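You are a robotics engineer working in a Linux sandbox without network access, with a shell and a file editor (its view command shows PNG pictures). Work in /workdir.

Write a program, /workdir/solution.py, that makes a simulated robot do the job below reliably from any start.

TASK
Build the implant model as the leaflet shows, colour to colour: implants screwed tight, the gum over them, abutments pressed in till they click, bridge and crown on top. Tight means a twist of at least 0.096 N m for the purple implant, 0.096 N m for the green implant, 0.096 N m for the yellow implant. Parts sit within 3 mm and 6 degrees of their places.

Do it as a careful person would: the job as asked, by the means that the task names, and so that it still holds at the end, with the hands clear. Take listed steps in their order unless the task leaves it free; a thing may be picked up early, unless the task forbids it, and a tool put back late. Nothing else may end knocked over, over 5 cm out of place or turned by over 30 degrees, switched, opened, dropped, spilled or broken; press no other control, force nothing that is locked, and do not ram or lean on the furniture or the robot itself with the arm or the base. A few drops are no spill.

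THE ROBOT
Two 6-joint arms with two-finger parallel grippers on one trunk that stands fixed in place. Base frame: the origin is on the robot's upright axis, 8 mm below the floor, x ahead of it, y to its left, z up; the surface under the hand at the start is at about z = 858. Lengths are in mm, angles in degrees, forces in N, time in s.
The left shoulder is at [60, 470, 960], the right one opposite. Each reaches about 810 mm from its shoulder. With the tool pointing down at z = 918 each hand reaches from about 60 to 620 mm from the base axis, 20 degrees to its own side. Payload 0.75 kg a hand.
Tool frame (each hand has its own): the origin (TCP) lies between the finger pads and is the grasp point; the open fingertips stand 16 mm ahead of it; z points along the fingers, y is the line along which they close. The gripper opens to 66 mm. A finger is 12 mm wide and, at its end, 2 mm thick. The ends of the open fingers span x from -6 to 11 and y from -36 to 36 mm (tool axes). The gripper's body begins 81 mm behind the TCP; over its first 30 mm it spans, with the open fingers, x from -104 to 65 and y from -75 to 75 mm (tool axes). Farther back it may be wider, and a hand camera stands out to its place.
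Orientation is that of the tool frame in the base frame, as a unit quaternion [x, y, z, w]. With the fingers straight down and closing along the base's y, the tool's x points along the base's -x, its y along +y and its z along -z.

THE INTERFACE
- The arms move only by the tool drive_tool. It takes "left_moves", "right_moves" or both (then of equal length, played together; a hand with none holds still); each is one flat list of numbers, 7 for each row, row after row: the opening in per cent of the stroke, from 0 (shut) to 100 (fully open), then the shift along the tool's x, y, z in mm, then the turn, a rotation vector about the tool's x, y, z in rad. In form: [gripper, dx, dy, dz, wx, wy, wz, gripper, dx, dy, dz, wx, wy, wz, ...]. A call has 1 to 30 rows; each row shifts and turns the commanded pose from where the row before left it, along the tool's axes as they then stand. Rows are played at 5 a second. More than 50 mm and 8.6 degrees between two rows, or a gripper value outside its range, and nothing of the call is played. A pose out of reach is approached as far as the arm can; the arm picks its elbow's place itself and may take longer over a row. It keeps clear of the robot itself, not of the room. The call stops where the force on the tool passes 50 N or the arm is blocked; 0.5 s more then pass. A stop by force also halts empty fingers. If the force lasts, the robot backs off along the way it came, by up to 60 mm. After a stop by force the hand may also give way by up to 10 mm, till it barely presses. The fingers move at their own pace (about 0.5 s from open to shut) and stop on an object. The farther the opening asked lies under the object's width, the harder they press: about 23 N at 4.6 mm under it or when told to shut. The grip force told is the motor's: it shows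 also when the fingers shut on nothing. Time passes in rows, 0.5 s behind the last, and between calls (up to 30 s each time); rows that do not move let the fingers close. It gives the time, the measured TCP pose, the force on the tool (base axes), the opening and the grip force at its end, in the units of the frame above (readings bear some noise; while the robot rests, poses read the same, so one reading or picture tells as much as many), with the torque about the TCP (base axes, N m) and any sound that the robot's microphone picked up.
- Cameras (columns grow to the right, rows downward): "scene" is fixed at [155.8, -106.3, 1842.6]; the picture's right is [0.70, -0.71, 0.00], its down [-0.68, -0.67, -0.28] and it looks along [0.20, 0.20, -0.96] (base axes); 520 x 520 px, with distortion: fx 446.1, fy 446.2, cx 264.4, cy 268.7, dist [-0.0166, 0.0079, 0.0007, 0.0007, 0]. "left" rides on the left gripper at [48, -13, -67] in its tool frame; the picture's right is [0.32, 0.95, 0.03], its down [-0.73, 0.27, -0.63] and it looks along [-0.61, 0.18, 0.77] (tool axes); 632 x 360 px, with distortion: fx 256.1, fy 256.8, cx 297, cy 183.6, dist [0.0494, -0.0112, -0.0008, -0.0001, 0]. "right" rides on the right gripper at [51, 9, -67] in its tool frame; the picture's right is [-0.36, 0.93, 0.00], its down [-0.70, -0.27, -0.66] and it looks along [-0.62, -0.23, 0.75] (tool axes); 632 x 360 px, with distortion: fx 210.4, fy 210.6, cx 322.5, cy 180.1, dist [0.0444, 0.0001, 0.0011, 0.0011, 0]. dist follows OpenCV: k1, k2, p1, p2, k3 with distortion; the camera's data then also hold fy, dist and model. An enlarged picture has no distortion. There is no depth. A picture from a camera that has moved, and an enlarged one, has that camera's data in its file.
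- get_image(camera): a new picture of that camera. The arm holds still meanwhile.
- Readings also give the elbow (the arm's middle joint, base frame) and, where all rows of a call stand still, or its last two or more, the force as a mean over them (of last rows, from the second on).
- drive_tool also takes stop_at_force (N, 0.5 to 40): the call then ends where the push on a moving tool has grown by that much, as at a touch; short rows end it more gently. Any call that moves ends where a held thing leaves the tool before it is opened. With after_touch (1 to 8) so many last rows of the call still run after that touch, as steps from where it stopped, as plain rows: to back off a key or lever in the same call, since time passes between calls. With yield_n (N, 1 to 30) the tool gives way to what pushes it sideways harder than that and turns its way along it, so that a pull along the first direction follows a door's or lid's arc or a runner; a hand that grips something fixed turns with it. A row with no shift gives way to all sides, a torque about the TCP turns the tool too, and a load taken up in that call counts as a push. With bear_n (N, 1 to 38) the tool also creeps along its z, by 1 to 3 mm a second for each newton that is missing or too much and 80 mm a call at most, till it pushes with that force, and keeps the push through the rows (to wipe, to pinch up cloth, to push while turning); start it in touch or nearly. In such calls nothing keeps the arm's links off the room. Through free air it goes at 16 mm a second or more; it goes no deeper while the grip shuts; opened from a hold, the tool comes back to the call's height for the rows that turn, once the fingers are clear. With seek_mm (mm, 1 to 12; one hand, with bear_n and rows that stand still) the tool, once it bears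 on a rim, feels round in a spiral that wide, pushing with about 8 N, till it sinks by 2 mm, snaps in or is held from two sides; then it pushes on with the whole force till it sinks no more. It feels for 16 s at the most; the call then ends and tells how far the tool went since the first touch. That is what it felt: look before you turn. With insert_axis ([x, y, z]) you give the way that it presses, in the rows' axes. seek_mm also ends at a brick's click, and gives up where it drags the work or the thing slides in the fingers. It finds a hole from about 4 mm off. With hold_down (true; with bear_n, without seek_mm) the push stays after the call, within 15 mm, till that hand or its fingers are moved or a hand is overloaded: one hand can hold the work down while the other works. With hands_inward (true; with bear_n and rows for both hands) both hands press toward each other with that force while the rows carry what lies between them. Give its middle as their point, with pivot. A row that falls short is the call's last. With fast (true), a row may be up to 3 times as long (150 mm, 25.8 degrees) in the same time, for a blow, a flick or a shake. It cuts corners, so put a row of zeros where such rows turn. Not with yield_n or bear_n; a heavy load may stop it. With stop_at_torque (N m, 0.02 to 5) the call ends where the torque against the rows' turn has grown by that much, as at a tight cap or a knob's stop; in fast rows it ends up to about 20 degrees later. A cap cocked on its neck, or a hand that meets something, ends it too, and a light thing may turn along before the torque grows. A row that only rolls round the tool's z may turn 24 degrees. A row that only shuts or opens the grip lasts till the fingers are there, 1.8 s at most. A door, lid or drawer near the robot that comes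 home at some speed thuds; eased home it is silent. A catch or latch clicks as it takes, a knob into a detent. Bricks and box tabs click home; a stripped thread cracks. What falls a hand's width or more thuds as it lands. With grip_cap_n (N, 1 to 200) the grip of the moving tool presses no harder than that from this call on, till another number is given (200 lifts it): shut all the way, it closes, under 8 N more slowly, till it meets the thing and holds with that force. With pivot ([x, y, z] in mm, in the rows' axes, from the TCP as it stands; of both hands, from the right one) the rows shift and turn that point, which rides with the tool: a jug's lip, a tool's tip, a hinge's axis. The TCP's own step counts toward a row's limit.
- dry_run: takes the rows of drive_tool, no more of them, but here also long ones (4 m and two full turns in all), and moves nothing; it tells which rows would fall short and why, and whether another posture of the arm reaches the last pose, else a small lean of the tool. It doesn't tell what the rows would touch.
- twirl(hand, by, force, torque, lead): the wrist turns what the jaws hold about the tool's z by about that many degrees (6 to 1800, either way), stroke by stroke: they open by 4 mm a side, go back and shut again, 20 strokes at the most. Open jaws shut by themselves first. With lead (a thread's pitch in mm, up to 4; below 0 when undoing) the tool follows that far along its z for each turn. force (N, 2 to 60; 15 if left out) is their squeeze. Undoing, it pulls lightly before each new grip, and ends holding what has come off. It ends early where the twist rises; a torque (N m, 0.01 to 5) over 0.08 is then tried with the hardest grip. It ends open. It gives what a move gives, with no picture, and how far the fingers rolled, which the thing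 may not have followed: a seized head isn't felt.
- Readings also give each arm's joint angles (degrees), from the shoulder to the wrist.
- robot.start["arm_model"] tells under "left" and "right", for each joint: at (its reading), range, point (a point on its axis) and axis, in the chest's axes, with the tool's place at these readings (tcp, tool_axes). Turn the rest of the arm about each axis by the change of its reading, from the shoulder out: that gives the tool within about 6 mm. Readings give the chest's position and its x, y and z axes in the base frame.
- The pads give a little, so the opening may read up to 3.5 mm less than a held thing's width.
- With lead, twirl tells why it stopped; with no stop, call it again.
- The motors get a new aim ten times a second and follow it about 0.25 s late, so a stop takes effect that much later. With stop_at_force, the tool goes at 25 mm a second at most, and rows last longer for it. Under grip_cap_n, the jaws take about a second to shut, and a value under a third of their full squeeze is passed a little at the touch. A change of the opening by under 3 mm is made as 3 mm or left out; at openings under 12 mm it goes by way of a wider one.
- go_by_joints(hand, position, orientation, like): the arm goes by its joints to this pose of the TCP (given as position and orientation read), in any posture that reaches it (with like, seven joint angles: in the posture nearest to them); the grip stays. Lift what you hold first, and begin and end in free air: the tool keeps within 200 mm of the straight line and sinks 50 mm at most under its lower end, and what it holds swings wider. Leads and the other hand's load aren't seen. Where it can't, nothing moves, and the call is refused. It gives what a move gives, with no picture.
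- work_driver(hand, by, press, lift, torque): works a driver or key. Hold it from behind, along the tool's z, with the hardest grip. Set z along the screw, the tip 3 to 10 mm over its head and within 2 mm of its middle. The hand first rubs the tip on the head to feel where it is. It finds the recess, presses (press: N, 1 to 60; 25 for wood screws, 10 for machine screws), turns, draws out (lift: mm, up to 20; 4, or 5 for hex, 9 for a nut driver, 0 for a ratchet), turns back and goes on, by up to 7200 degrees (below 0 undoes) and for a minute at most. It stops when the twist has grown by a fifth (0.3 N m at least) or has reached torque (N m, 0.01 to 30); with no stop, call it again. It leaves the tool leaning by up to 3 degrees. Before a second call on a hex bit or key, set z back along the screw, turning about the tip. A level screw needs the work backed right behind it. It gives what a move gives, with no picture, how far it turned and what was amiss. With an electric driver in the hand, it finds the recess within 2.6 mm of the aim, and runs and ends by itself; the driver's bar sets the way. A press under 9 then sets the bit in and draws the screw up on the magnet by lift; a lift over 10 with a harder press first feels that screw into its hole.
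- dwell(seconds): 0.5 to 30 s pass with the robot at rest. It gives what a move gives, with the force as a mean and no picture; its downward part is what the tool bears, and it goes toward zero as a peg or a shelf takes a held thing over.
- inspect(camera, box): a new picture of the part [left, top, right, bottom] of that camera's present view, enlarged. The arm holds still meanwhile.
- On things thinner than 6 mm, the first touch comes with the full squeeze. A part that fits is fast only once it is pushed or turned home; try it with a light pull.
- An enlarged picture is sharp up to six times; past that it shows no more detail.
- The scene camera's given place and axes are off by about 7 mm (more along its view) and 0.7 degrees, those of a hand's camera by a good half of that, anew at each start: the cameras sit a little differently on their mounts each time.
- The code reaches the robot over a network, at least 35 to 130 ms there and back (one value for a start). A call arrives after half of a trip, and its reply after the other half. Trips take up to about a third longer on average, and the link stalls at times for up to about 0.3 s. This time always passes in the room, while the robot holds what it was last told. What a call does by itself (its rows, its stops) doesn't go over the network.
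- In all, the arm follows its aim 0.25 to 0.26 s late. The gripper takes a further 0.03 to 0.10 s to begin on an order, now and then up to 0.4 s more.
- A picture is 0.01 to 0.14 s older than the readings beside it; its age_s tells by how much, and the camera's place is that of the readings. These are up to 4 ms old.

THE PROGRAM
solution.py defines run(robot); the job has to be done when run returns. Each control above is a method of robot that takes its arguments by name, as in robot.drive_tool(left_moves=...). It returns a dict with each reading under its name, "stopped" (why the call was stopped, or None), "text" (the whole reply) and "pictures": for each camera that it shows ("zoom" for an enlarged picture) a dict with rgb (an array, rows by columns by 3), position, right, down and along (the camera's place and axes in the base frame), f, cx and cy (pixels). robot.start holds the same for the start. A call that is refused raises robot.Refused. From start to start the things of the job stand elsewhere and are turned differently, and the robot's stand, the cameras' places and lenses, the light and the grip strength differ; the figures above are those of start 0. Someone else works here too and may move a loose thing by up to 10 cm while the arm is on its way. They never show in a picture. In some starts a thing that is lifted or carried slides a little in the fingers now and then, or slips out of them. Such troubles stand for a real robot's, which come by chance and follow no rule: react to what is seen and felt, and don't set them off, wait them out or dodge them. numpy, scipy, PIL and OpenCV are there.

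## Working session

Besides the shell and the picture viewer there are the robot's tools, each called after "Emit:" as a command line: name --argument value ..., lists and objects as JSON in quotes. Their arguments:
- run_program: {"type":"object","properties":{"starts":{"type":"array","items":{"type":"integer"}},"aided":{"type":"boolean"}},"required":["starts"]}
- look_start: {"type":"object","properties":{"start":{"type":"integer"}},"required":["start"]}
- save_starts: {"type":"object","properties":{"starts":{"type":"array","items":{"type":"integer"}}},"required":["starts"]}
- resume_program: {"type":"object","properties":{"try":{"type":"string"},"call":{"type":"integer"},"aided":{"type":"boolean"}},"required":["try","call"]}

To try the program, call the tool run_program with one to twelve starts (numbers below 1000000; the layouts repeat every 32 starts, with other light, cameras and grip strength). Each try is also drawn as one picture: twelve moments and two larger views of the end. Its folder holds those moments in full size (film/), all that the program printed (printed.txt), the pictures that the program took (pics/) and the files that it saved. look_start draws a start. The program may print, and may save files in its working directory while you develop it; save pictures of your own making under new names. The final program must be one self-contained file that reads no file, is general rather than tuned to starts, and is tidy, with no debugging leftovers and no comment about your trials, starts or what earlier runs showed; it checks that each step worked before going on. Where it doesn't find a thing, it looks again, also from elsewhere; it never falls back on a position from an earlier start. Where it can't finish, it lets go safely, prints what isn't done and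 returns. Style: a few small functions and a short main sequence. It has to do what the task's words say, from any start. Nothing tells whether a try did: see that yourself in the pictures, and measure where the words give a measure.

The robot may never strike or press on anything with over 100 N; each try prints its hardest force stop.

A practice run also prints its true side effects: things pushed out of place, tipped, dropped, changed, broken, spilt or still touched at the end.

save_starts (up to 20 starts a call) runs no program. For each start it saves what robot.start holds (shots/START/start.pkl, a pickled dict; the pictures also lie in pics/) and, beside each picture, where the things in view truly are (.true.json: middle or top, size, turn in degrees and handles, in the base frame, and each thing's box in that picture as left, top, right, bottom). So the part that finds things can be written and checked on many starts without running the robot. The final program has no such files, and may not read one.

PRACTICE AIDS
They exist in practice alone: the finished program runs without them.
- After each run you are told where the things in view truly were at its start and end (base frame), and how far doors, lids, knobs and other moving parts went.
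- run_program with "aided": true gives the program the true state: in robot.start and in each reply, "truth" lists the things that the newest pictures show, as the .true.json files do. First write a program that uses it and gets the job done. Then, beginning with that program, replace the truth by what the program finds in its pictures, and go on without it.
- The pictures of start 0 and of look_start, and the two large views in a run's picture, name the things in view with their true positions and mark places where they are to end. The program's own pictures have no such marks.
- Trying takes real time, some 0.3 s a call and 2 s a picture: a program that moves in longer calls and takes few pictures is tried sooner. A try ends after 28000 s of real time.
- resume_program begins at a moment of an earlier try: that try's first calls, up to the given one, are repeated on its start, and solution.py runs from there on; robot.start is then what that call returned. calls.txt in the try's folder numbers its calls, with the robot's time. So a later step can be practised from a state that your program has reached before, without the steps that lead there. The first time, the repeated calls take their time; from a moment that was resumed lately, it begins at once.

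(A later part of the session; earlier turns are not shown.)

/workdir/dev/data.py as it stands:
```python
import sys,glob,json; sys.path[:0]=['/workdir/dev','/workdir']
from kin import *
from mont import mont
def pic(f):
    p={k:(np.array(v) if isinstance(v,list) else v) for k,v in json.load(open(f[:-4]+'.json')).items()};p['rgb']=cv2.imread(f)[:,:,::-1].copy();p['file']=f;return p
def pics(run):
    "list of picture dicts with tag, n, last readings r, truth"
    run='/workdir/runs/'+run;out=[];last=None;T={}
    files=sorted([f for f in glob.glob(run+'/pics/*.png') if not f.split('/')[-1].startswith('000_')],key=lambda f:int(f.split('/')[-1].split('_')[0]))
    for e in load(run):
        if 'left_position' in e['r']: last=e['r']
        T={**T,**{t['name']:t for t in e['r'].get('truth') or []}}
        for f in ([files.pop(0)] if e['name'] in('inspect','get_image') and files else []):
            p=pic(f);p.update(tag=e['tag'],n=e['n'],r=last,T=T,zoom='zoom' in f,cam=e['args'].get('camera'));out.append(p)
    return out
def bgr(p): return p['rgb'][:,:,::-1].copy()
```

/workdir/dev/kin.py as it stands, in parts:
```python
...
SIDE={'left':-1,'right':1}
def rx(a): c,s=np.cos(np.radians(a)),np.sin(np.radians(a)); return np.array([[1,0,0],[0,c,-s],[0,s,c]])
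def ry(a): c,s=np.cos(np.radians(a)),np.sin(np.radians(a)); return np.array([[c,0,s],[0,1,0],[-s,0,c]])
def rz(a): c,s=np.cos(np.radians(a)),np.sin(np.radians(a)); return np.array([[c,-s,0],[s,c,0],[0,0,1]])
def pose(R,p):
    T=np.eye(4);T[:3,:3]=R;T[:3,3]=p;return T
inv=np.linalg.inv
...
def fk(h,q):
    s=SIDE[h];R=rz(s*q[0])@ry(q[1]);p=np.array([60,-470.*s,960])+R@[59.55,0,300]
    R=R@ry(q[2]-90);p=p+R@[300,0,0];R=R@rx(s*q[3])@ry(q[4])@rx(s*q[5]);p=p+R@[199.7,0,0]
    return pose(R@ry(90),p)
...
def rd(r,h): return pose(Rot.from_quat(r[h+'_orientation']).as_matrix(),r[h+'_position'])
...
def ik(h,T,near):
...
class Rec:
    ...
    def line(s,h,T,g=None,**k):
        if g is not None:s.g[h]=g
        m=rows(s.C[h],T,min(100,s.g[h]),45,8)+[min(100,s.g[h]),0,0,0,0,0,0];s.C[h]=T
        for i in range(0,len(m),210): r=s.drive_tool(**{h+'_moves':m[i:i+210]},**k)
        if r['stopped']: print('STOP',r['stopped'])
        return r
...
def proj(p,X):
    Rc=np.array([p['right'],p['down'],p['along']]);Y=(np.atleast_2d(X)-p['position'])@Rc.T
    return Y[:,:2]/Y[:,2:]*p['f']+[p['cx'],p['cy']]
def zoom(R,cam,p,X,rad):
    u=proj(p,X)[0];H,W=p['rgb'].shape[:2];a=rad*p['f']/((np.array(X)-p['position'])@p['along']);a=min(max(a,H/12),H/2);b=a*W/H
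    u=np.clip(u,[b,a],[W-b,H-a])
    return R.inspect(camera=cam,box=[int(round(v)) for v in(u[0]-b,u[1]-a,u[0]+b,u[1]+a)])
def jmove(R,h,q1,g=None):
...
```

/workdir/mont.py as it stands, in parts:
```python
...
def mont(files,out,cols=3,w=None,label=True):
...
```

```bash
cd /workdir && cat dev/ba.py dev/ba_jaw.py dev/ba_parts.py dev/ba_imp.py dev/ba_finger.py; cat mont.py
```

```text
import sys; sys.path.insert(0,'/workdir/dev')
from data import *
for f in sorted(glob.glob('/workdir/src/[123]0*.py')): exec(open(f).read())
def campose(p):
    R=np.array([p['right'],p['down'],p['along']]).T;u,_,v=np.linalg.svd(R);return pose(u@v,p['position'])
def white(p):
    a=p['rgb'][::3,::3].reshape(-1,3).astype(float)+1;m=(a.min(1)>.45*np.percentile(a[:,1],90))&(a.max(1)<250)&(np.ptp(a,axis=1)/a.max(1)<.2)
    w=np.median(a[m]/a[m].mean(1,keepdims=True),axis=0);return w
def views(run):
    P=[p for p in pics(run) if p['zoom']];W={c:np.median([white(p) for p in P if p['cam']==c],axis=0) for c in set(p['cam'] for p in P)}
    for p in P: p['v']=View(p,campose(p),W[p['cam']])
    return P
def draw(v,items,crop=None):
    im=np.ascontiguousarray(np.uint8(np.clip(v.rgb[:,:,::-1],0,255)));o=np.zeros(2);k=1
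    if crop:
        u=v.project(apply(items[0][1],items[0][0].corners));c=(u.min(0)+u.max(0))/2;h=np.ptp(u,axis=0).max()*.6;k=crop/2/h;o=c-h
        im=cv2.warpAffine(im,np.array([[k,0,-o[0]*k],[0,k,-o[1]*k]]),(crop,crop),flags=cv2.INTER_CUBIC)
    for sh,T in items:
        for u in (v.project(apply(T,sh.between(outline(sh,T,v))))-o)*k: cv2.circle(im,(int(u[0]*16),int(u[1]*16)),8,(0,0,255),-1,cv2.LINE_AA,4)
    return im
def bundle(make,par,obs,slack,rounds=4,sig=3,reach=2):
    "make(par)->list of (corners,colour,sign); obs: list of [view,T,scale]"
    p0=par=np.array(par,float)
    mk=lambda par,s:Shape([Piece(c*s,*r) for c,*r in make(par)])
    for it in range(rounds):
        V=np.vstack([c[0] for c in make(par)]);dV=[(np.vstack([c[0] for c in make(par+1e-3*e)])-V)/1e-3 for e in np.eye(len(par))]
        H=np.eye(len(par))/np.square(sig);g=H@(p0-par);sc=[];ms=[]
        for o in obs:
            v,T,s=o[:3];sh=mk(par,s);T,q=fit(sh,T,[v],slack,reach);o[1]=T;sc.append(q)
            f,seen,clear=find_edges(sh,T,v,6 if it<rounds-2 else 3);n=f[:,3:5];w=apply(T,sh.between(f));p=v.local(w);miss=(n*(seen-v.project(w))).sum(1)
            sl=(np.c_[n,-(n*p[:,:2]).sum(1)/p[:,2]]*v.f/p[:,2:])@v.camera[:3,:3].T
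            A=np.c_[sl,np.radians(np.cross(w-T[:3,3],sl))];a,b,t=f[:,0].astype(int),f[:,1].astype(int),f[:,2:3]
            B=np.array([((sl@T[:3,:3])*(d[a]*(1-t)+d[b]*t)*s).sum(1) for d in dV]).T
            W=clear/(1+(miss/(2.5 if it<rounds-2 else 1.2))**2)**2;AA=inv(A.T@(A*W[:,None])+np.diag(1/np.square(np.array(slack,float))));AB=A.T@(B*W[:,None])
            H+=B.T@(B*W[:,None])-AB.T@AA@AB;g+=B.T@(miss*W)-AB.T@AA@(A.T@(miss*W));ms.append(np.median(abs(miss)))
        par=par+np.linalg.solve(H,g)
    print('par',par,'\nscore',np.array(sc),'\nmiss',np.array(ms))
    return par,[draw(o[0],[(mk(par,o[2]),o[1])],300) for o in obs]
def centre_on(sh,T,v,colour):
    n,lab,st,c=cv2.connectedComponentsWithStats(np.uint8(v.map(colour)>.55))
    m=apply(T,sh.corners.mean(0));u=v.project(m);z=v.local(m)[2];ok=[i for i in range(1,n) if st[i,4]>200*(v.f/z)**2]
    if not ok: return T
    i=min(ok,key=lambda i:norm(c[i]-u));return shifted(T,v.eye+v.ray(c[i])*z-m)
def scale(p): return (p['T']['jawbone model']['size'][0]+p['T']['gum mask']['size'][0])/382
from ba import *
C=['yellow','purple','green']
def make(p):
    o=[]
    for i,(c,x) in enumerate(zip(C,(-63,p[0],63))):
        o+=[(lathe([(p[1],57)],x),c,1),(lathe([(p[2+i],57)],x),c,-1),(lathe([(p[5],p[6])],x,p[7]),c,1)]
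    return o+[(block(p[8],p[9],p[6]-3,57,p[10])+[0,p[14],0],'bone',1),(block(p[11],p[12],p[16],p[6],p[13])+[0,p[15],0],'dark',1)]
par=[-21,14.4,8.8,10,11,7,17,-37,86,24,4,105,50,2,0,0,3]
obs=[]
for run in ['008_start%d'%s for s in(6,8,12,19,20)]+['006_start%d'%s for s in(1,6,20,21)]:
    P=views(run);P=[p for p in P if p['tag']=='scene jawbone model'] if '008' in run else P[:1]
    for p in P:
        t=p['T']['jawbone model'];s=scale(p);T=pose(rz(t['yaw']),[*t['centre'][:2],t['foot_top_z'][0]]);sh=Shape([Piece(c*s,*r) for c,*r in make(par)])
        T,q=max((fit(sh,shifted(T,[dx,dy,0]),[p['v']],[20,20,3,1,1,3],12) for dx in(-12,0,12) for dy in (-12,0,12)),key=lambda r:r[1]);obs.append([p['v'],T,s])
par,ims=bundle(make,par,obs,[20,20,20,5,5,5],6)
mont(ims,'/workdir/tmp/a.png',5)
from ba import *
ALL=[p for s in(6,8,12,19,20) for p in views('008_start%d'%s)]
def run(name,make,par,colour,mid,slack=[10,10,10,10,10,10],cen=True,**k):
    obs=[]
    for p in ALL:
        if not p['tag'].endswith(name): continue
        t=p['T'][name];s=scale(p);sh=Shape([Piece(c*s,*r) for c,*r in make(par)]);best=(None,0)
        Rs=[rz(a)@ry(t['tilt']) for a in range(0,360,30)] if t['tilt'] else [rz(t['yaw'])]
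        for Rm in Rs:
            T=pose(Rm,t['centre']-Rm@[0,0,mid*s])
            if cen:T=centre_on(sh,T,p['v'],colour)
            r=fit(sh,T,[p['v']],slack,5 if cen else 15)
            if r[1]>best[1]:best=r
        if best[1]>.4: obs.append([p['v'],best[0],s])
    print(name);return bundle(make,par,obs,slack,6,**k)[1]
ims=[]
if sys.argv[1]=='a':
  for i,c in enumerate(['yellow','purple','green']):
    def imp(p): return [(lathe([(12,p[0]),(12,44-p[1]),(12-p[1],44)]),c),(lathe([(p[2],p[5]),(p[3],p[4]),(p[3],p[0]+1)]),c)]
    ims+=run(c+' implant',imp,[28,1,4+i,6.3+i,3,0],c,22)[1:4]
    def ab(p): return [(lathe([(p[0]-p[1],0),(p[0],p[1]),(p[0],p[2]+1)]),c),(lathe([(11,p[2]),(11,p[3])]),c),(lathe([(p[4],p[3]-1),(p[5],p[7]-p[6]),(p[5]-p[6],p[7])]),c)]
    ims+=run(c+' abutment',ab,[4.5+i*.7,1,9,12,7,7,1,30],c,15)[-3:]
else:
    def gum(p): return [(block(p[0],p[1],0,p[2],p[3]),'pink')]+[(lathe([(p[4],p[2])],x),'pink',-1) for x in(-63,-21,63)]
    ims+=run('gum mask',gum,[86,24,15,4,13],'pink',7.5,cen=False)[:6]
    def tooth(p,k,x=0):
        a=np.linspace(0,2*np.pi,48,endpoint=False);r=(abs(np.cos(a))**p[0]+abs(np.sin(a))**p[0])**(-1/p[0]);o=[]
        for z,rr,w in zip([0,4,9,15,21,p[1],p[2]],p[3:10],[0,0,0,0,0,p[10],p[11]]): o.append(np.c_[x+rr*r*np.cos(a),p[12]*rr*r*np.sin(a),z-w*np.cos(k*a)+(w!=0)*p[13]*np.sin(a)])
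        return np.vstack(o)
    par=[2.8,26,30,13,16,18,19,19,17.5,14,1,3,1,0]
    ims+=run('single crown',lambda p:[(tooth(p,2),'ivory')],par,'ivory',16.5,[10,10,3,2,2,2],sig=1)[:10]
    ims+=run('dental bridge',lambda p:[(tooth(p,4,x),'ivory') for x in(-42,0,42)],[3,26,30,15,18,20,21,21,19.5,16,1,3,.9,0],'ivory',16.5,[10,10,3,2,2,2],cen=False,sig=1)[:8]
mont(ims,'/workdir/tmp/%s.png'%sys.argv[1],6,240)
import sys; sys.argv=['','none']
exec(open('ba_parts.py').read().split('ims=[]')[0])
for i,c in enumerate(['yellow','purple','green']):
    def imp(p): return [(lathe([(12,p[0]),(12,44-p[1]),(12-p[1],44)]),c),(lathe([(p[2],p[5]),(p[3],p[4]),(p[6],p[4]+p[7]/2)],sides=24),c),(lathe([(p[6],4),(p[6],31)],sides=24),c)]+[(lathe([(p[6],p[4]+p[7]*(k-.5)),(p[3],p[4]+p[7]*k),(p[6],p[4]+p[7]*(k+.5))],sides=24),c) for k in range(1,7)]
    ims=run(c+' implant',imp,[30,1,3.7+i,7+i,4,0,5.7+i,4],c,22,sig=.02)
    mont(ims[4:],'/workdir/tmp/b%d.png'%i,6)
from ba import *
def finger(p,w,s):
    o=[[x,y,z] for x,z in((p[0],16+p[9]),(p[1],16-p[9])) for y in (0,p[2])]+[[p[3],p[5],-14],[p[4],p[5],-14],[p[3],p[6],-14],[p[4],p[7],-14]]
    return (np.array(o)+[0,round(w)/2+p[8]+p[10]*(w<20)+p[11]*(20<w<50),0])*[1,s,1]
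def shape(p,w): return Shape([Piece(finger(p,w,s),'dark') for s in(-1,1)])
par=np.array([0,11,1.5,-14,17,1,9,9,0.,0,0,0])
cams=[]
for s in(6,8,12,19,20):
    P=views('008_start%d'%s)
    for h in SIDE:
        vs=[]
        for p in P:
            if p['tag'].startswith('finger '+h):
                v=p['v'];v.camera=inv(rd(p['r'],h))@v.camera;v.eye=v.camera[:3,3];vs.append((v,p['r'][h+'_gripper_width']))
        cams.append([vs,np.zeros(6)])
print([w for v,w in cams[0][0]],[w for v,w in cams[3][0]])
for it,reach in enumerate([60,60,40,25,12,6,4,3]):
    E=[]
    for vs,d in cams:
        T=moved(np.eye(4),d);e=[]
        for v,w in vs:
            sh=shape(par,w);f,seen,clear=find_edges(sh,T,v,reach);k=(sh.between(f)[:,2]>-6)&(clear>.9)
            e.append((v,w,f[k],seen[k]))
        E.append(e)
    def res(x):
        p=x[:12];out=[(p-par)*.3]
        for e,d in zip(E,x[12:].reshape(-1,6)):
            T=moved(np.eye(4),d);eye=e[0][0].eye;out+=[(apply(T,eye)-eye)/2.5*3,d[3:]/.25*3]
            for v,w,f,seen in e:
                V=np.vstack([finger(p,w,s) for s in(-1,1)]);a,b=V[f[:,0].astype(int)],V[f[:,1].astype(int)]
                m=((seen-v.project(apply(T,a+(b-a)*f[:,2:3])))*f[:,3:5]).sum(1);c=reach/3;out.append(m/np.sqrt(1+abs(m)/c))
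        return np.concatenate(out)
    r=least_squares(res,np.r_[par,np.ravel([c[1] for c in cams])],max_nfev=8);par=r.x[:12]
    for c,d in zip(cams,r.x[12:].reshape(-1,6)):c[1]=d
print(par,np.median(abs(r.fun)))
for vs,d in cams: eye=vs[0][0].eye;print(apply(inv(moved(np.eye(4),d)),eye)-eye,d[3:])
mont([draw(v,[(shape(par,w),moved(np.eye(4),d))]) for vs,d in cams[2:4] for v,w in vs],'/workdir/tmp/a.png',4,400)
import sys,cv2,numpy as np
def mont(files,out,cols=3,w=None,label=True):
    ims=[cv2.imread(f) if isinstance(f,str) else f for f in files]
    if w: ims=[cv2.resize(i,(w,int(i.shape[0]*w/i.shape[1])),interpolation=cv2.INTER_AREA if w<i.shape[1] else cv2.INTER_CUBIC) for i in ims]
    H=max(i.shape[0] for i in ims);W=max(i.shape[1] for i in ims)
    rows=(len(ims)+cols-1)//cols
    M=np.zeros((rows*H,cols*W,3),np.uint8)
    for k,i in enumerate(ims):
        i=i.copy()
        if label and isinstance(files[k],str): cv2.putText(i,files[k].split('/')[-1][:-4],(4,14),0,.5,(0,255,255),1)
        M[k//cols*H:k//cols*H+i.shape[0],k%cols*W:k%cols*W+i.shape[1]]=i
    cv2.imwrite(out,M)
if __name__=='__main__':
    mont(sys.argv[4:],sys.argv[1],int(sys.argv[2]),int(sys.argv[3]) or None)
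```

View /workdir/start0/pics/000_scene.png

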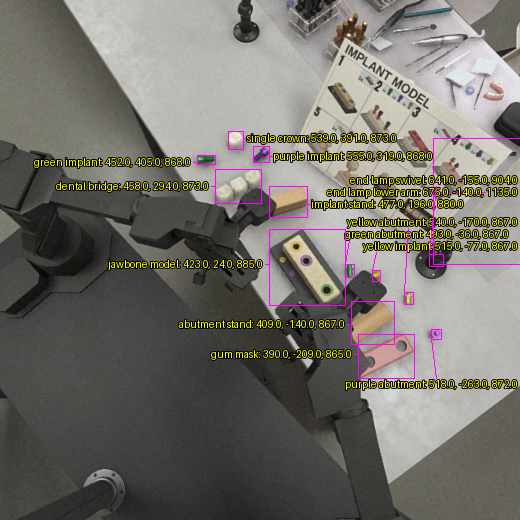

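```bash
cd /workdir/dev && cat > /tmp/v.py <<'E'
from data import *
ims=[]
for s in (6,8,20):
    P=pics('008_start%d'%s)
    ims+=[bgr(p) for p in P if p['tag'] in('scene','scene jawbone model')]+[bgr(p) for p in P if 'leaf' in p['tag']]
mont(ims,'/workdir/tmp/a.png',3,500)
print([p['tag'] for p in P])
for k,t in P[-1]['T'].items(): print(t)
E
PYTHONPATH=. python /tmp/v.py
```

```text
Traceback (most recent call last):
  File "/tmp/v.py", line 1, in <module>
    from data import *
  File "/workdir/dev/data.py", line 2, in <module>
    from kin import *
  File "/workdir/dev/kin.py", line 1, in <module>
    import numpy as np, cv2, pickle, time
ModuleNotFoundError: No module named 'cv2'
```

View /workdir/tmp/a.png

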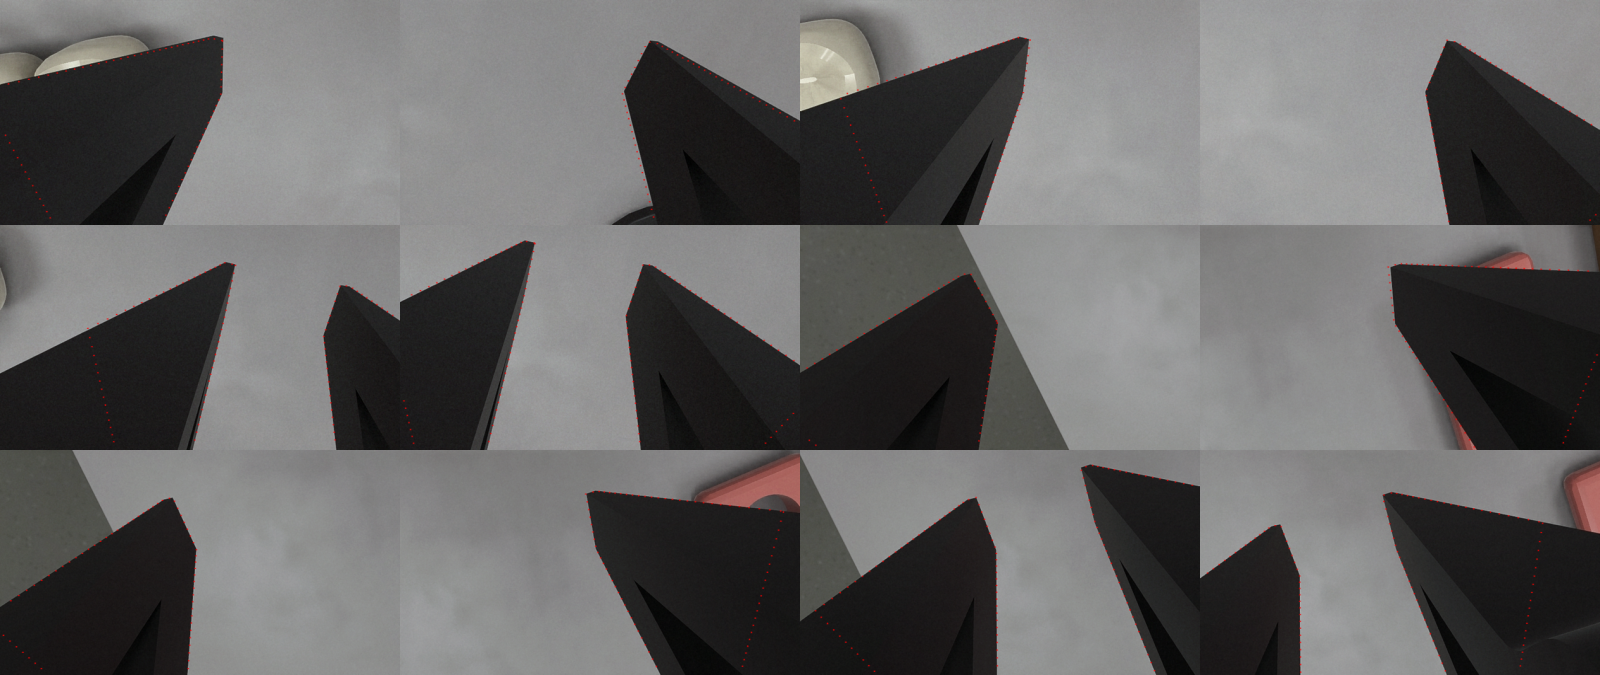

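```bash
cd /workdir/dev && echo $PYTHONPATH && python - < /tmp/v.py
```

```text
['scene', 'scene gum mask', 'scene single crown', 'scene dental bridge', 'scene purple implant', 'scene green implant', 'scene yellow implant', 'scene green abutment', 'scene yellow abutment', 'scene purple abutment', 'scene jawbone model', 'scene implant model leaflet', 'tile', 'tile', 'tile', 'tile', 'left single crown', 'left single crown', 'left dental bridge', 'left dental bridge', 'left purple implant', 'left purple implant', 'left green implant', 'left green implant', 'left yellow implant', 'left yellow implant', 'left yellow implant', 'finger left 100', 'finger left 100', 'finger left 100', 'finger left 60', 'finger left 60', 'finger left 60', 'finger left 25', 'finger left 25', 'finger left 25', 'right gum mask', 'right gum mask', 'right green abutment', 'right green abutment', 'right yellow abutment', 'right yellow abutment', 'right yellow abutment', 'finger right 100', 'finger right 100', 'finger right 100', 'finger right 60', 'finger right 60', 'finger right 60', 'finger right 25', 'finger right 25', 'finger right 25', 'gripper', 'gripper']
{'name': 'gum mask', 'centre': [508.0, -283.0, 863.0], 'size': [172.0, 48.0, 15.0], 'yaw': 11.0, 'tilt': 0, 'foot_top_z': [856.0, 871.0]}
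{'name': 'single crown', 'centre': [306.0, 334.0, 872.0], 'size': [38.0, 38.0, 33.0], 'yaw': 52.0, 'tilt': 0, 'foot_top_z': [856.0, 889.0]}
{'name': 'dental bridge', 'centre': [411.0, 238.0, 872.0], 'size': [126.0, 38.0, 33.0], 'yaw': 7.0, 'tilt': 0, 'foot_top_z': [856.0, 889.0]}
{'name': 'purple implant', 'centre': [491.0, 86.0, 867.0], 'size': [24.0, 24.0, 44.0], 'yaw': -59.0, 'tilt': 81, 'foot_top_z': [851.0, 882.0]}
{'name': 'green implant', 'centre': [426.0, 391.0, 867.0], 'size': [24.0, 24.0, 44.0], 'yaw': -126.0, 'tilt': 83, 'foot_top_z': [850.0, 883.0]}
{'name': 'yellow implant', 'centre': [497.0, 37.0, 866.0], 'size': [24.0, 24.0, 44.0], 'yaw': 120.0, 'tilt': 79, 'foot_top_z': [847.0, 886.0]}
{'name': 'green abutment', 'centre': [423.0, -230.0, 866.0], 'size': [22.0, 22.0, 30.0], 'yaw': -52.0, 'tilt': 103, 'foot_top_z': [849.0, 882.0]}
{'name': 'yellow abutment', 'centre': [522.0, -171.0, 866.0], 'size': [22.0, 22.0, 30.0], 'yaw': -138.0, 'tilt': 103, 'foot_top_z': [849.0, 882.0]}
{'name': 'purple abutment', 'centre': [572.0, -274.0, 870.0], 'size': [22.0, 22.0, 30.0], 'yaw': 122.0, 'tilt': 42, 'foot_top_z': [851.0, 889.0]}
{'name': 'abutment stand', 'centre': [420.0, -191.0, 866.0], 'size': [48.0, 168.0, 20.0], 'yaw': -87.0, 'tilt': 0, 'foot_top_z': [856.0, 876.0]}
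{'name': 'implant stand', 'centre': [421.0, 133.0, 874.0], 'size': [48.0, 168.0, 36.0], 'yaw': -87.0, 'tilt': 0, 'foot_top_z': [856.0, 892.0]}
{'name': 'jawbone model', 'centre': [419.0, -36.0, 884.0], 'size': [210.0, 100.0, 57.0], 'yaw': -84.0, 'tilt': 0, 'foot_top_z': [856.0, 913.0]}
{'name': 'end lamp lower arm', 'centre': [705.0, -120.0, 1133.0], 'moves': 'turns', 'axis': [0.65, -0.76, 0.0], 'pivot': [676.0, -145.0, 931.0], 'now': 0.0, 'shut_open': [-30.0, 30.0]}
{'name': 'end lamp swivel', 'centre': [676.0, -145.0, 902.0], 'moves': 'turns', 'axis': [0.0, 0.0, 1.0], 'pivot': [676.0, -145.0, 856.0], 'now': 0.0, 'shut_open': [-70.0, 70.0]}
{'name': 'implant model leaflet', 'centre': [677.0, 106.0, 985.0], 'size': [407.0, 187.0, 257.0], 'yaw': -95.0, 'tilt': 0, 'foot_top_z': [856.0, 1113.0]}
{'name': 'teaching lamp swivel', 'centre': [596.0, 645.0, 902.0], 'moves': 'turns', 'axis': [0.0, 0.0, 1.0], 'pivot': [596.0, 645.0, 856.0], 'now': -0.0, 'shut_open': [-70.0, 70.0]}
{'name': 'syringe screw plunger', 'centre': [773.0, 427.0, 943.0], 'handles': [[773.0, 427.0, 950.0]], 'moves': 'turns', 'axis': [0.0, 0.0, -1.0], 'pivot': [773.0, 427.0, 959.0], 'now': 0.0, 'shut_open': [0.0, 360.0]}
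{'name': 'dentine syringe', 'centre': [773.0, 427.0, 894.0], 'size': [21.0, 11.0, 54.0], 'yaw': 111.0, 'tilt': 180, 'foot_top_z': [867.0, 920.0]}
{'name': 'putty tub lid', 'centre': [899.0, 165.0, 892.0], 'size': [55.0, 55.0, 6.0], 'yaw': 135.0, 'tilt': 0, 'foot_top_z': [889.0, 895.0]}
{'name': 'dentine syringe rack', 'centre': [795.0, 449.0, 886.0], 'size': [69.0, 83.0, 60.0], 'yaw': 104.0, 'tilt': 0, 'foot_top_z': [856.0, 916.0]}
{'name': 'syringe cap', 'centre': [773.0, 427.0, 866.0], 'size': [9.0, 9.0, 14.0], 'yaw': 111.0, 'tilt': 180, 'foot_top_z': [859.0, 874.0]}
{'name': 'teaching lamp lower arm', 'centre': [647.0, 673.0, 1118.0], 'moves': 'turns', 'axis': [0.49, -0.87, 0.0], 'pivot': [596.0, 645.0, 931.0], 'now': 0.0, 'shut_open': [-30.0, 30.0]}
{'name': 'enamel syringe', 'centre': [727.0, 593.0, 894.0], 'size': [21.0, 11.0, 54.0], 'yaw': 109.0, 'tilt': 180, 'foot_top_z': [867.0, 920.0]}
```

View /workdir/tmp/a.png

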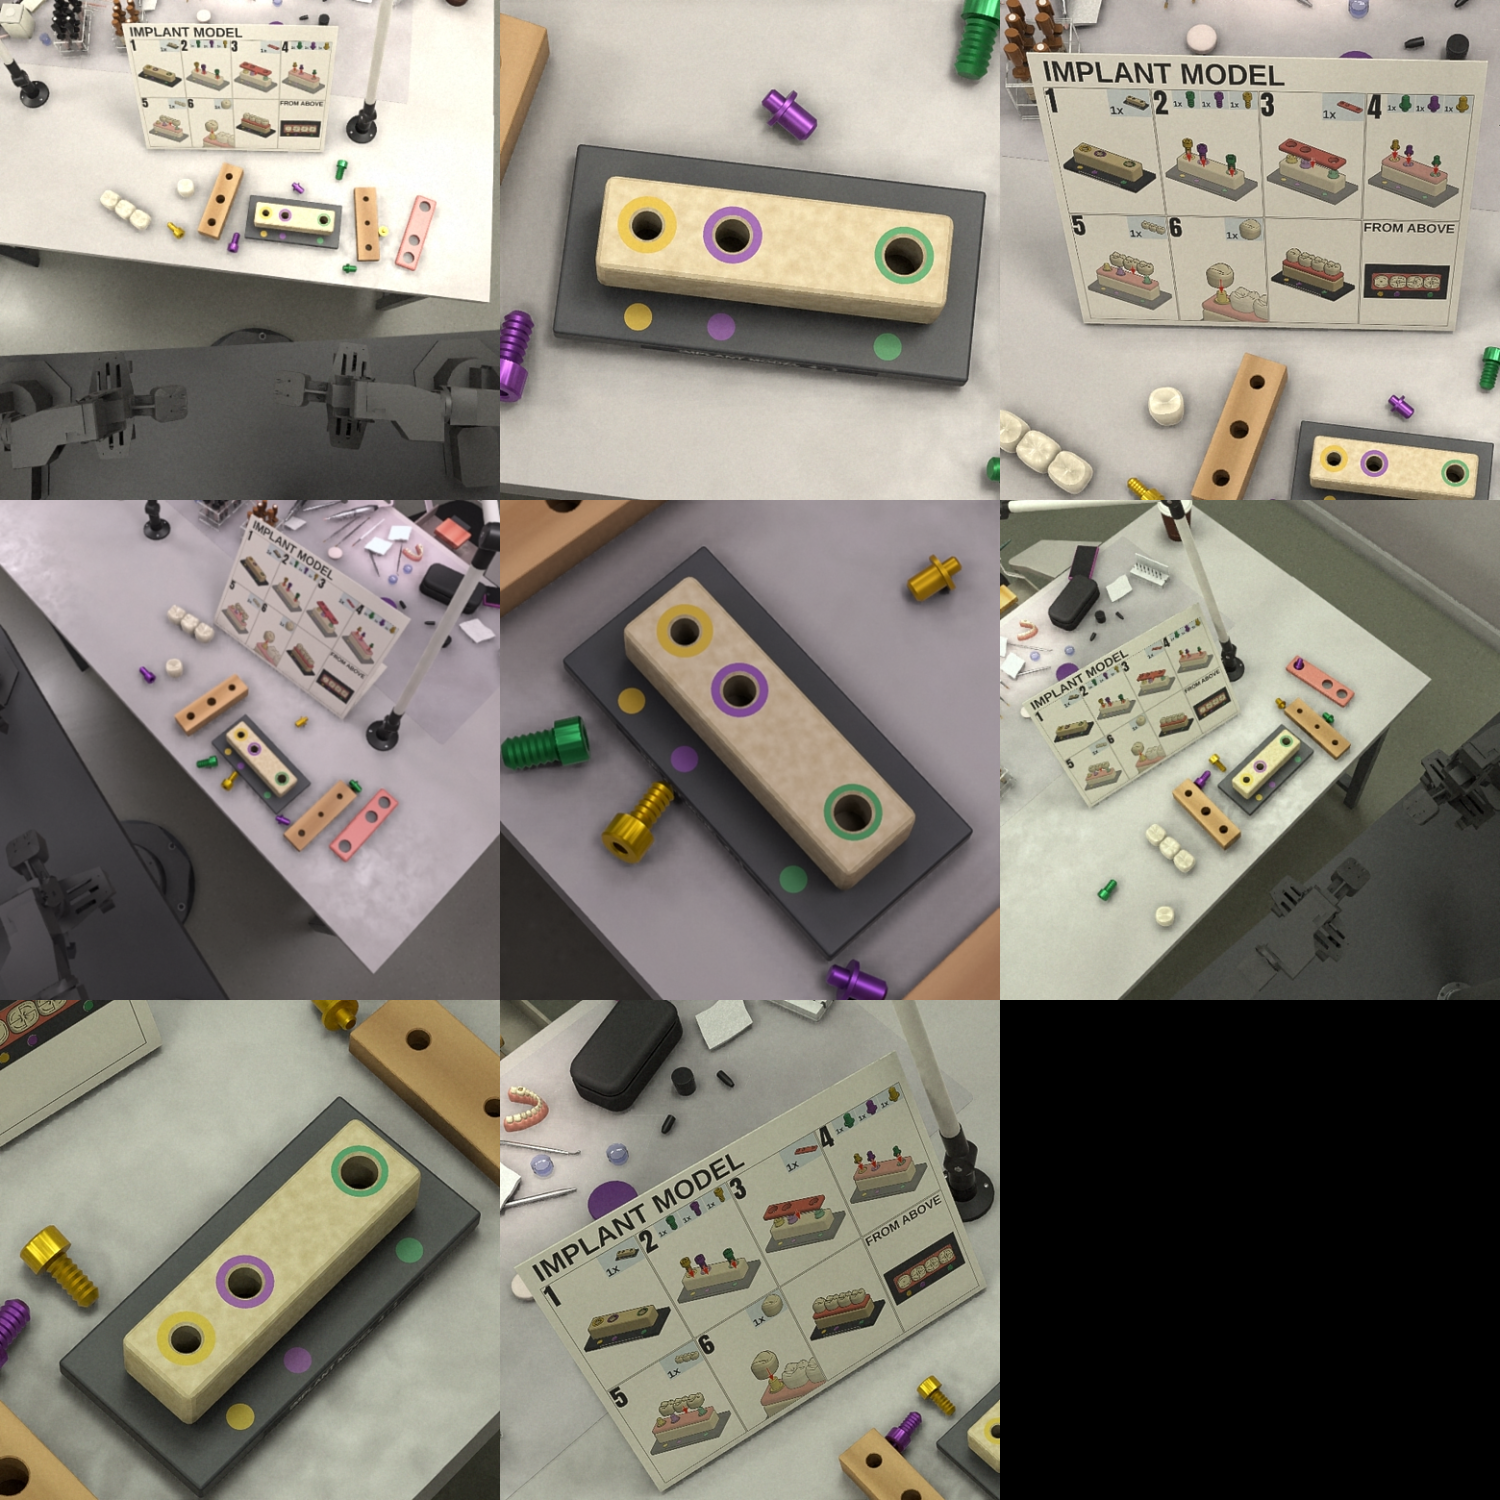

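```bash
cd /workdir && cat > solution.py <<'E'
import sys; sys.path.insert(0,'/workdir/dev')
from kin import *
PARK=np.array([85,-12,100,0,92,0.])
PTS=np.array([[0,36,16,1],[0,-36,16,1],[-104,22,-96,1],[-104,-22,-96,1],[-104,0,-140,1],[0,75,-85,1],[0,-75,-85,1],[65,0,-70,1],[0,0,-230,1]]).T
def un(v): return v/np.linalg.norm(v)
def okq(q): return q is not None and -100<q[1]<68 and 14<q[2]<170 and abs(q[3])<160 and -100<q[4]<122 and abs(q[5])<170 and q[4]>12
def run(robot):
    sys.stdout=open('out.txt','w',buffering=1)
    t0=time.time();R=Rec(robot);rng=np.random.default_rng(0)
    for h in SIDE: jmove(R,h,PARK)
    R.tag='scene';r=R.get_image(camera='scene');S=r['pictures']['scene']
    T={t['name']:t for t in robot.start.get('truth',[])};T.update({t['name']:t for t in r['truth']})
    j=np.array(T['jawbone model']['centre']);z0=T['jawbone model']['foot_top_z'][0]
    R.tag='scene jawbone model';zoom(R,'scene',S,j,130)
    L=T['implant model leaflet'];Rl=rz(L['yaw'])
    for x in(-140,-45,45,140):
        R.tag='leaflet';zoom(R,'scene',S,np.array(L['centre'])+Rl@[x,-50,-65],50)
    def free(h,q,m=95):
        P=fk(h,q)@PTS;return P[2].min()>z0+m and P[0].max()<j[0]+120
    def path(h,a,b,m=95): return all(free(h,a+(b-a)*t,m) for t in np.linspace(.1,1,10))
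    for h in SIDE:
        p=robot.start['pictures'][h];E=inv(rd(robot.start,h))@pose(np.array([p['right'],p['down'],p['along']]).T,p['position']);E[:3,:3]=Rot.from_matrix(E[:3,:3]).as_matrix()
        cur=np.array([45,-12,90,0,92,0.]);jmove(R,h,cur);Q=[]
        def aim(c,el,az,roll,d):
            Rc=rz(az)@ry(90+el)@rz(roll);return pose(Rc@rx(-12),c-Rc[:,2]*d)@inv(E)
        while len(Q)<36:
            M=aim(j,rng.uniform(25,90),rng.uniform(0,360),rng.uniform(0,360),rng.uniform(170,300));q=ik(h,M,PARK)
            if okq(q) and free(h,q) and M[2,2]<-.3: Q.append(q)
        while Q:
            Q.sort(key=lambda q:np.abs(q-cur).max());q=Q.pop(0)
            if not path(h,cur,q,85): continue
            jmove(R,h,q);R.line(h,R.C[h]);cur=q
            R.tag=h+' jaw';R.inspect(camera=h,box=[0,0,632,360])
        up=np.array([45,-12,90,0,92,0.]);jmove(R,h,up)
        if h=='left':
            c=np.array(T['single crown']['centre']);Q=[]
            for az in range(0,360,30):
                for el in (15,25,35,45,60):
                    o=[q for q in (ik(h,aim(c,el,az,ro,170),PARK) for ro in range(0,360,20)) if okq(q) and free(h,q,70) and fk(h,q)[2,2]<-.1]
                    if o: Q.append(min(o,key=lambda q:np.abs(q-up).sum()));break
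            for q in Q:
                if not path(h,up,q,65): continue
                jmove(R,h,q);R.line(h,R.C[h]);R.tag='left single crown';p=R.get_image(camera=h)['pictures'][h];zoom(R,h,p,c,45)
                b=np.array(T['dental bridge']['centre']);u=proj(p,b)[0]
                if (b-p['position'])@p['along']>50 and 60<u[0]<570 and 40<u[1]<320: R.tag='left dental bridge';zoom(R,h,p,b,70)
                jmove(R,h,up)
        c=np.array([j[0]-20,-330*SIDE[h],z0+230]);v=un(c-S['position'])
        for ax in(0,1):
            o=[]
            for a in range(0,360,10):
                z=un(np.cross(v,rz(a)[:,0]))
                for sg in(1,-1):
                    Rm=np.c_[sg*v,np.cross(z,sg*v),z] if ax==0 else np.c_[np.cross(sg*v,z),sg*v,z]
                    q=ik(h,pose(Rm,c+z*70),PARK)
                    if okq(q) and free(h,q) and path(h,up,q) and q[4]>35: o.append(q)
            if o:
                jmove(R,h,min(o,key=lambda q:np.abs(q-up).sum()));R.line(h,R.C[h]);R.tag='gripper %s %d'%(h,ax);zoom(R,'scene',S,(rd(R.r,h)@[0,0,-90,1])[:3],150)
                if ax==0: R.line(h,R.C[h],40);zoom(R,'scene',S,(rd(R.r,h)@[0,0,-90,1])[:3],150)
                jmove(R,h,up,100)
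        jmove(R,h,PARK,100)
    print(time.time()-t0)
E
```

```text
(no output)
```

Emit:
run_program --starts '[6,1,10,17]' --aided true

```text
start 6: the program ran to its end; ended at 353 s after 270 calls; force stops 0; side effects: none; picture: runs/009_start6/film.png
truly, at the start (base frame, mm): gum mask middle [401.0, -402.0, 850.0], turned -24.0 degrees; single crown middle [530.0, 107.0, 859.0], turned 94.0 degrees; dental bridge middle [486.0, 244.0, 859.0], turned -126.0 degrees; purple implant middle [400.0, 3.0, 853.0], turned -83.0 degrees; green implant middle [554.0, -245.0, 854.0], turned 162.0 degrees; yellow implant middle [436.0, 135.0, 853.0], turned -22.0 degrees; green abutment middle [328.0, -246.0, 852.0], turned -145.0 degrees; yellow abutment middle [405.0, -325.0, 858.0], turned 159.0 degrees; purple abutment middle [518.0, -145.0, 852.0], turned -180.0 degrees; abutment stand middle [426.0, -292.0, 853.0], turned -92.0 degrees; implant stand middle [493.0, 29.0, 861.0], turned -112.0 degrees; jawbone model middle [439.0, -130.0, 871.0], turned -100.0 degrees; end lamp lower arm middle [691.0, -288.0, 1120.0], turned to 0.0 degrees (shut -30.0, open 30.0); end lamp swivel middle [657.0, -304.0, 888.0], turned to 0.0 degrees (shut -70.0, open 70.0); implant model leaflet middle [712.0, -13.0, 972.0], turned -94.0 degrees
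truly, at the end (base frame, mm): gum mask middle [401.0, -402.0, 850.0], turned -24.0 degrees; single crown middle [530.0, 107.0, 859.0], turned 94.0 degrees; dental bridge middle [486.0, 244.0, 859.0], turned -126.0 degrees; purple implant middle [400.0, 3.0, 853.0], turned -83.0 degrees; green implant middle [554.0, -245.0, 854.0], turned 162.0 degrees; yellow implant middle [436.0, 135.0, 853.0], turned -22.0 degrees; green abutment middle [328.0, -246.0, 852.0], turned -145.0 degrees; yellow abutment middle [405.0, -325.0, 858.0], turned 159.0 degrees; purple abutment middle [518.0, -145.0, 852.0], turned -180.0 degrees; jawbone model middle [439.0, -130.0, 871.0], turned -100.0 degrees; abutment stand middle [426.0, -292.0, 853.0], turned -92.0 degrees
truly, parts that move: end lamp lower arm turns from -30 (shut) to 30 (open) degrees: 0 at the start, 0 to 0 on the way, 0 at the end; end lamp swivel turns from -70 (shut) to 70 (open) degrees: 0 at the start, 0 to 0 on the way, 0 at the end; syringe screw plunger turns from 0 (shut) to 360 (open) degrees: 0 at the start, 0 to 0 on the way, 0 at the end; syringe screw plunger turns from 0 (shut) to 360 (open) degrees: 0 at the start, 0 to 0 on the way, 0 at the end; syringe screw plunger turns from 0 (shut) to 360 (open) degrees: 0 at the start, 0 to 0 on the way, 0 at the end

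start 1: the program crashed; ended at 8 s after 4 calls; force stops 0; side effects: none; picture: runs/009_start1/film.png
truly, at the start (base frame, mm): gum mask middle [354.0, -387.0, 865.0], turned -18.0 degrees; single crown middle [406.0, 127.0, 874.0], turned -45.0 degrees; dental bridge middle [409.0, 293.0, 874.0], turned 14.0 degrees; purple implant middle [270.0, 131.0, 868.0], turned -137.0 degrees; green implant middle [328.0, 121.0, 868.0], turned 149.0 degrees; yellow implant middle [462.0, 166.0, 867.0], turned -92.0 degrees; green abutment middle [381.0, -357.0, 867.0], turned -141.0 degrees; yellow abutment middle [471.0, -69.0, 867.0], turned 42.0 degrees; purple abutment middle [298.0, -370.0, 877.0], turned 166.0 degrees; abutment stand middle [382.0, -305.0, 867.0], turned -93.0 degrees; jawbone model middle [353.0, -148.0, 885.0], turned -92.0 degrees; end lamp lower arm middle [626.0, -268.0, 1135.0], turned to 0.0 degrees (shut -30.0, open 30.0); end lamp swivel middle [594.0, -289.0, 903.0], turned to 0.0 degrees (shut -70.0, open 70.0); teaching lamp lower arm middle [671.0, 526.0, 1119.0], turned to 0.0 degrees (shut -30.0, open 30.0); teaching lamp swivel middle [618.0, 504.0, 903.0], turned to -0.0 degrees (shut -70.0, open 70.0); implant stand middle [372.0, 24.0, 875.0], turned -89.0 degrees
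truly, at the end (base frame, mm): gum mask middle [354.0, -387.0, 865.0], turned -18.0 degrees; single crown middle [406.0, 127.0, 874.0], turned -45.0 degrees; dental bridge middle [409.0, 293.0, 874.0], turned 14.0 degrees; purple implant middle [270.0, 131.0, 868.0], turned -137.0 degrees; green implant middle [328.0, 121.0, 868.0], turned 149.0 degrees; yellow implant middle [462.0, 166.0, 867.0], turned -92.0 degrees; green abutment middle [381.0, -357.0, 867.0], turned -141.0 degrees; yellow abutment middle [471.0, -69.0, 867.0], turned 42.0 degrees; purple abutment middle [298.0, -370.0, 877.0], turned 166.0 degrees; jawbone model middle [353.0, -148.0, 885.0], turned -92.0 degrees; abutment stand middle [382.0, -305.0, 867.0], turned -93.0 degrees; implant stand middle [372.0, 24.0, 875.0], turned -89.0 degrees
truly, parts that move: end lamp lower arm turns from -30 (shut) to 30 (open) degrees: 0 at the start, 0 to 0 on the way, 0 at the end; end lamp swivel turns from -70 (shut) to 70 (open) degrees: 0 at the start, 0 to 0 on the way, 0 at the end; teaching lamp lower arm turns from -30 (shut) to 30 (open) degrees: 0 at the start, 0 to 0 on the way, 0 at the end; teaching lamp swivel turns from -70 (shut) to 70 (open) degrees: -0 at the start, -0 to -0 on the way, -0 at the end
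Traceback (most recent call last):
  File "solution.py", line 15, in run
    L=T['implant model leaflet'];Rl=rz(L['yaw'])
      ~^^^^^^^^^^^^^^^^^^^^^^^^^
KeyError: 'implant model leaflet'

start 10: the program ran to its end; ended at 392 s after 288 calls; force stops 0; side effects: none; picture: runs/009_start10/film.png
truly, at the start (base frame, mm): gum mask middle [390.0, -242.0, 864.0], turned -13.0 degrees; single crown middle [433.0, 348.0, 872.0], turned 22.0 degrees; dental bridge middle [341.0, 282.0, 872.0], turned 178.0 degrees; purple implant middle [467.0, 292.0, 867.0], turned 51.0 degrees; green implant middle [451.0, 79.0, 867.0], turned -89.0 degrees; yellow implant middle [329.0, 339.0, 866.0], turned 6.0 degrees; green abutment middle [514.0, -137.0, 865.0], turned 39.0 degrees; yellow abutment middle [474.0, -230.0, 871.0], turned -97.0 degrees; purple abutment middle [397.0, -199.0, 865.0], turned 139.0 degrees; jawbone model middle [360.0, 35.0, 884.0], turned -93.0 degrees; implant stand middle [388.0, 204.0, 874.0], turned -85.0 degrees; abutment stand middle [443.0, -155.0, 866.0], turned -110.0 degrees; end lamp lower arm middle [634.0, -84.0, 1134.0], turned to 0.0 degrees (shut -30.0, open 30.0); implant model leaflet middle [612.0, 223.0, 986.0], turned -90.0 degrees; end lamp swivel middle [603.0, -105.0, 902.0], turned to 0.0 degrees (shut -70.0, open 70.0)
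truly, at the end (base frame, mm): gum mask middle [390.0, -242.0, 864.0], turned -13.0 degrees; single crown middle [433.0, 348.0, 872.0], turned 22.0 degrees; dental bridge middle [341.0, 282.0, 872.0], turned 178.0 degrees; purple implant middle [467.0, 292.0, 867.0], turned 51.0 degrees; green implant middle [451.0, 79.0, 867.0], turned -89.0 degrees; yellow implant middle [329.0, 339.0, 866.0], turned 6.0 degrees; green abutment middle [514.0, -137.0, 865.0], turned 39.0 degrees; yellow abutment middle [474.0, -230.0, 871.0], turned -97.0 degrees; purple abutment middle [397.0, -199.0, 865.0], turned 139.0 degrees; implant stand middle [388.0, 204.0, 874.0], turned -85.0 degrees; jawbone model middle [360.0, 35.0, 884.0], turned -93.0 degrees; abutment stand middle [443.0, -155.0, 866.0], turned -110.0 degrees
truly, parts that move: end lamp lower arm turns from -30 (shut) to 30 (open) degrees: 0 at the start, 0 to 0 on the way, 0 at the end; end lamp swivel turns from -70 (shut) to 70 (open) degrees: 0 at the start, 0 to 0 on the way, 0 at the end; syringe screw plunger turns from 0 (shut) to 360 (open) degrees: -0 at the start, -0 to -0 on the way, -0 at the end; syringe screw plunger turns from 0 (shut) to 360 (open) degrees: -0 at the start, -0 to -0 on the way, -0 at the end; syringe screw plunger turns from 0 (shut) to 360 (open) degrees: -0 at the start, -0 to -0 on the way, -0 at the end; syringe screw plunger turns from 0 (shut) to 360 (open) degrees: -0 at the start, -0 to -0 on the way, -0 at the end

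start 17: the program crashed; ended at 10 s after 4 calls; force stops 0; side effects: none; picture: runs/009_start17/film.png
truly, at the start (base frame, mm): gum mask middle [357.0, -385.0, 852.0], turned 10.0 degrees; single crown middle [489.0, 216.0, 861.0], turned 146.0 degrees; dental bridge middle [405.0, 106.0, 861.0], turned 2.0 degrees; purple implant middle [532.0, 153.0, 855.0], turned 63.0 degrees; green implant middle [514.0, -66.0, 855.0], turned -83.0 degrees; yellow implant middle [520.0, 83.0, 855.0], turned -175.0 degrees; green abutment middle [302.0, -348.0, 854.0], turned -128.0 degrees; yellow abutment middle [278.0, -167.0, 854.0], turned -110.0 degrees; purple abutment middle [467.0, -372.0, 854.0], turned -147.0 degrees; abutment stand middle [382.0, -293.0, 854.0], turned -98.0 degrees; end lamp lower arm middle [650.0, -281.0, 1123.0], turned to 0.0 degrees (shut -30.0, open 30.0); teaching lamp lower arm middle [788.0, 502.0, 1107.0], turned to 0.0 degrees (shut -30.0, open 30.0); end lamp swivel middle [617.0, -298.0, 891.0], turned to 0.0 degrees (shut -70.0, open 70.0); teaching lamp swivel middle [732.0, 487.0, 891.0], turned to -0.0 degrees (shut -70.0, open 70.0); jawbone model middle [397.0, -135.0, 872.0], turned -104.0 degrees
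truly, at the end (base frame, mm): gum mask middle [357.0, -385.0, 852.0], turned 10.0 degrees; single crown middle [489.0, 216.0, 861.0], turned 146.0 degrees; dental bridge middle [405.0, 106.0, 861.0], turned 2.0 degrees; purple implant middle [532.0, 153.0, 855.0], turned 63.0 degrees; green implant middle [514.0, -66.0, 855.0], turned -83.0 degrees; yellow implant middle [520.0, 83.0, 855.0], turned -175.0 degrees; green abutment middle [302.0, -348.0, 854.0], turned -128.0 degrees; yellow abutment middle [278.0, -167.0, 854.0], turned -110.0 degrees; purple abutment middle [467.0, -372.0, 854.0], turned -147.0 degrees; jawbone model middle [397.0, -135.0, 872.0], turned -104.0 degrees; abutment stand middle [382.0, -293.0, 854.0], turned -98.0 degrees; implant stand middle [423.0, 26.0, 867.0], turned 2.0 degrees
truly, parts that move: end lamp lower arm turns from -30 (shut) to 30 (open) degrees: 0 at the start, 0 to 0 on the way, 0 at the end; teaching lamp lower arm turns from -30 (shut) to 30 (open) degrees: 0 at the start, 0 to 0 on the way, 0 at the end; end lamp swivel turns from -70 (shut) to 70 (open) degrees: 0 at the start, 0 to 0 on the way, 0 at the end; teaching lamp swivel turns from -70 (shut) to 70 (open) degrees: -0 at the start, -0 to -0 on the way, -0 at the end
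Traceback (most recent call last):
  File "solution.py", line 15, in run
    L=T['implant model leaflet'];Rl=rz(L['yaw'])
      ~^^^^^^^^^^^^^^^^^^^^^^^^^
KeyError: 'implant model leaflet'
```

```bash
cd /workdir/dev && cat > /tmp/v.py <<'E'
from ba import *
ims=[];im2=[];im3=[]
for s in (6,10):
    P=pics('009_start%d'%s)
    ims+=[bgr(p) for p in P if p['tag']=='leaflet']
    im2+=[bgr(p) for p in P if p['zoom'] and p['tag'] in('left single crown','left dental bridge')]
    im3+=[bgr(p) for p in P if p['zoom'] and p['tag'].startswith('gripper')]
    print([p['tag'] for p in P if 'jaw' not in p['tag'] and p['zoom']])
mont(ims,'/workdir/tmp/a.png',4,400);mont(im2,'/workdir/tmp/b.png',5,360);mont(im3,'/workdir/tmp/c.png',4,400)
E
python - < /tmp/v.py
```

```text
['leaflet', 'leaflet', 'leaflet', 'leaflet', 'left single crown', 'left dental bridge', 'left single crown', 'left single crown', 'left single crown', 'gripper left 0', 'gripper left 0', 'gripper left 1', 'gripper right 0', 'gripper right 0', 'gripper right 1']
['leaflet', 'leaflet', 'leaflet', 'leaflet', 'left single crown', 'left single crown', 'left single crown', 'left single crown', 'left dental bridge', 'left single crown', 'left dental bridge', 'left single crown', 'left dental bridge', 'left single crown', 'gripper left 0', 'gripper left 0', 'gripper left 1', 'gripper right 0', 'gripper right 0', 'gripper right 1']
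```

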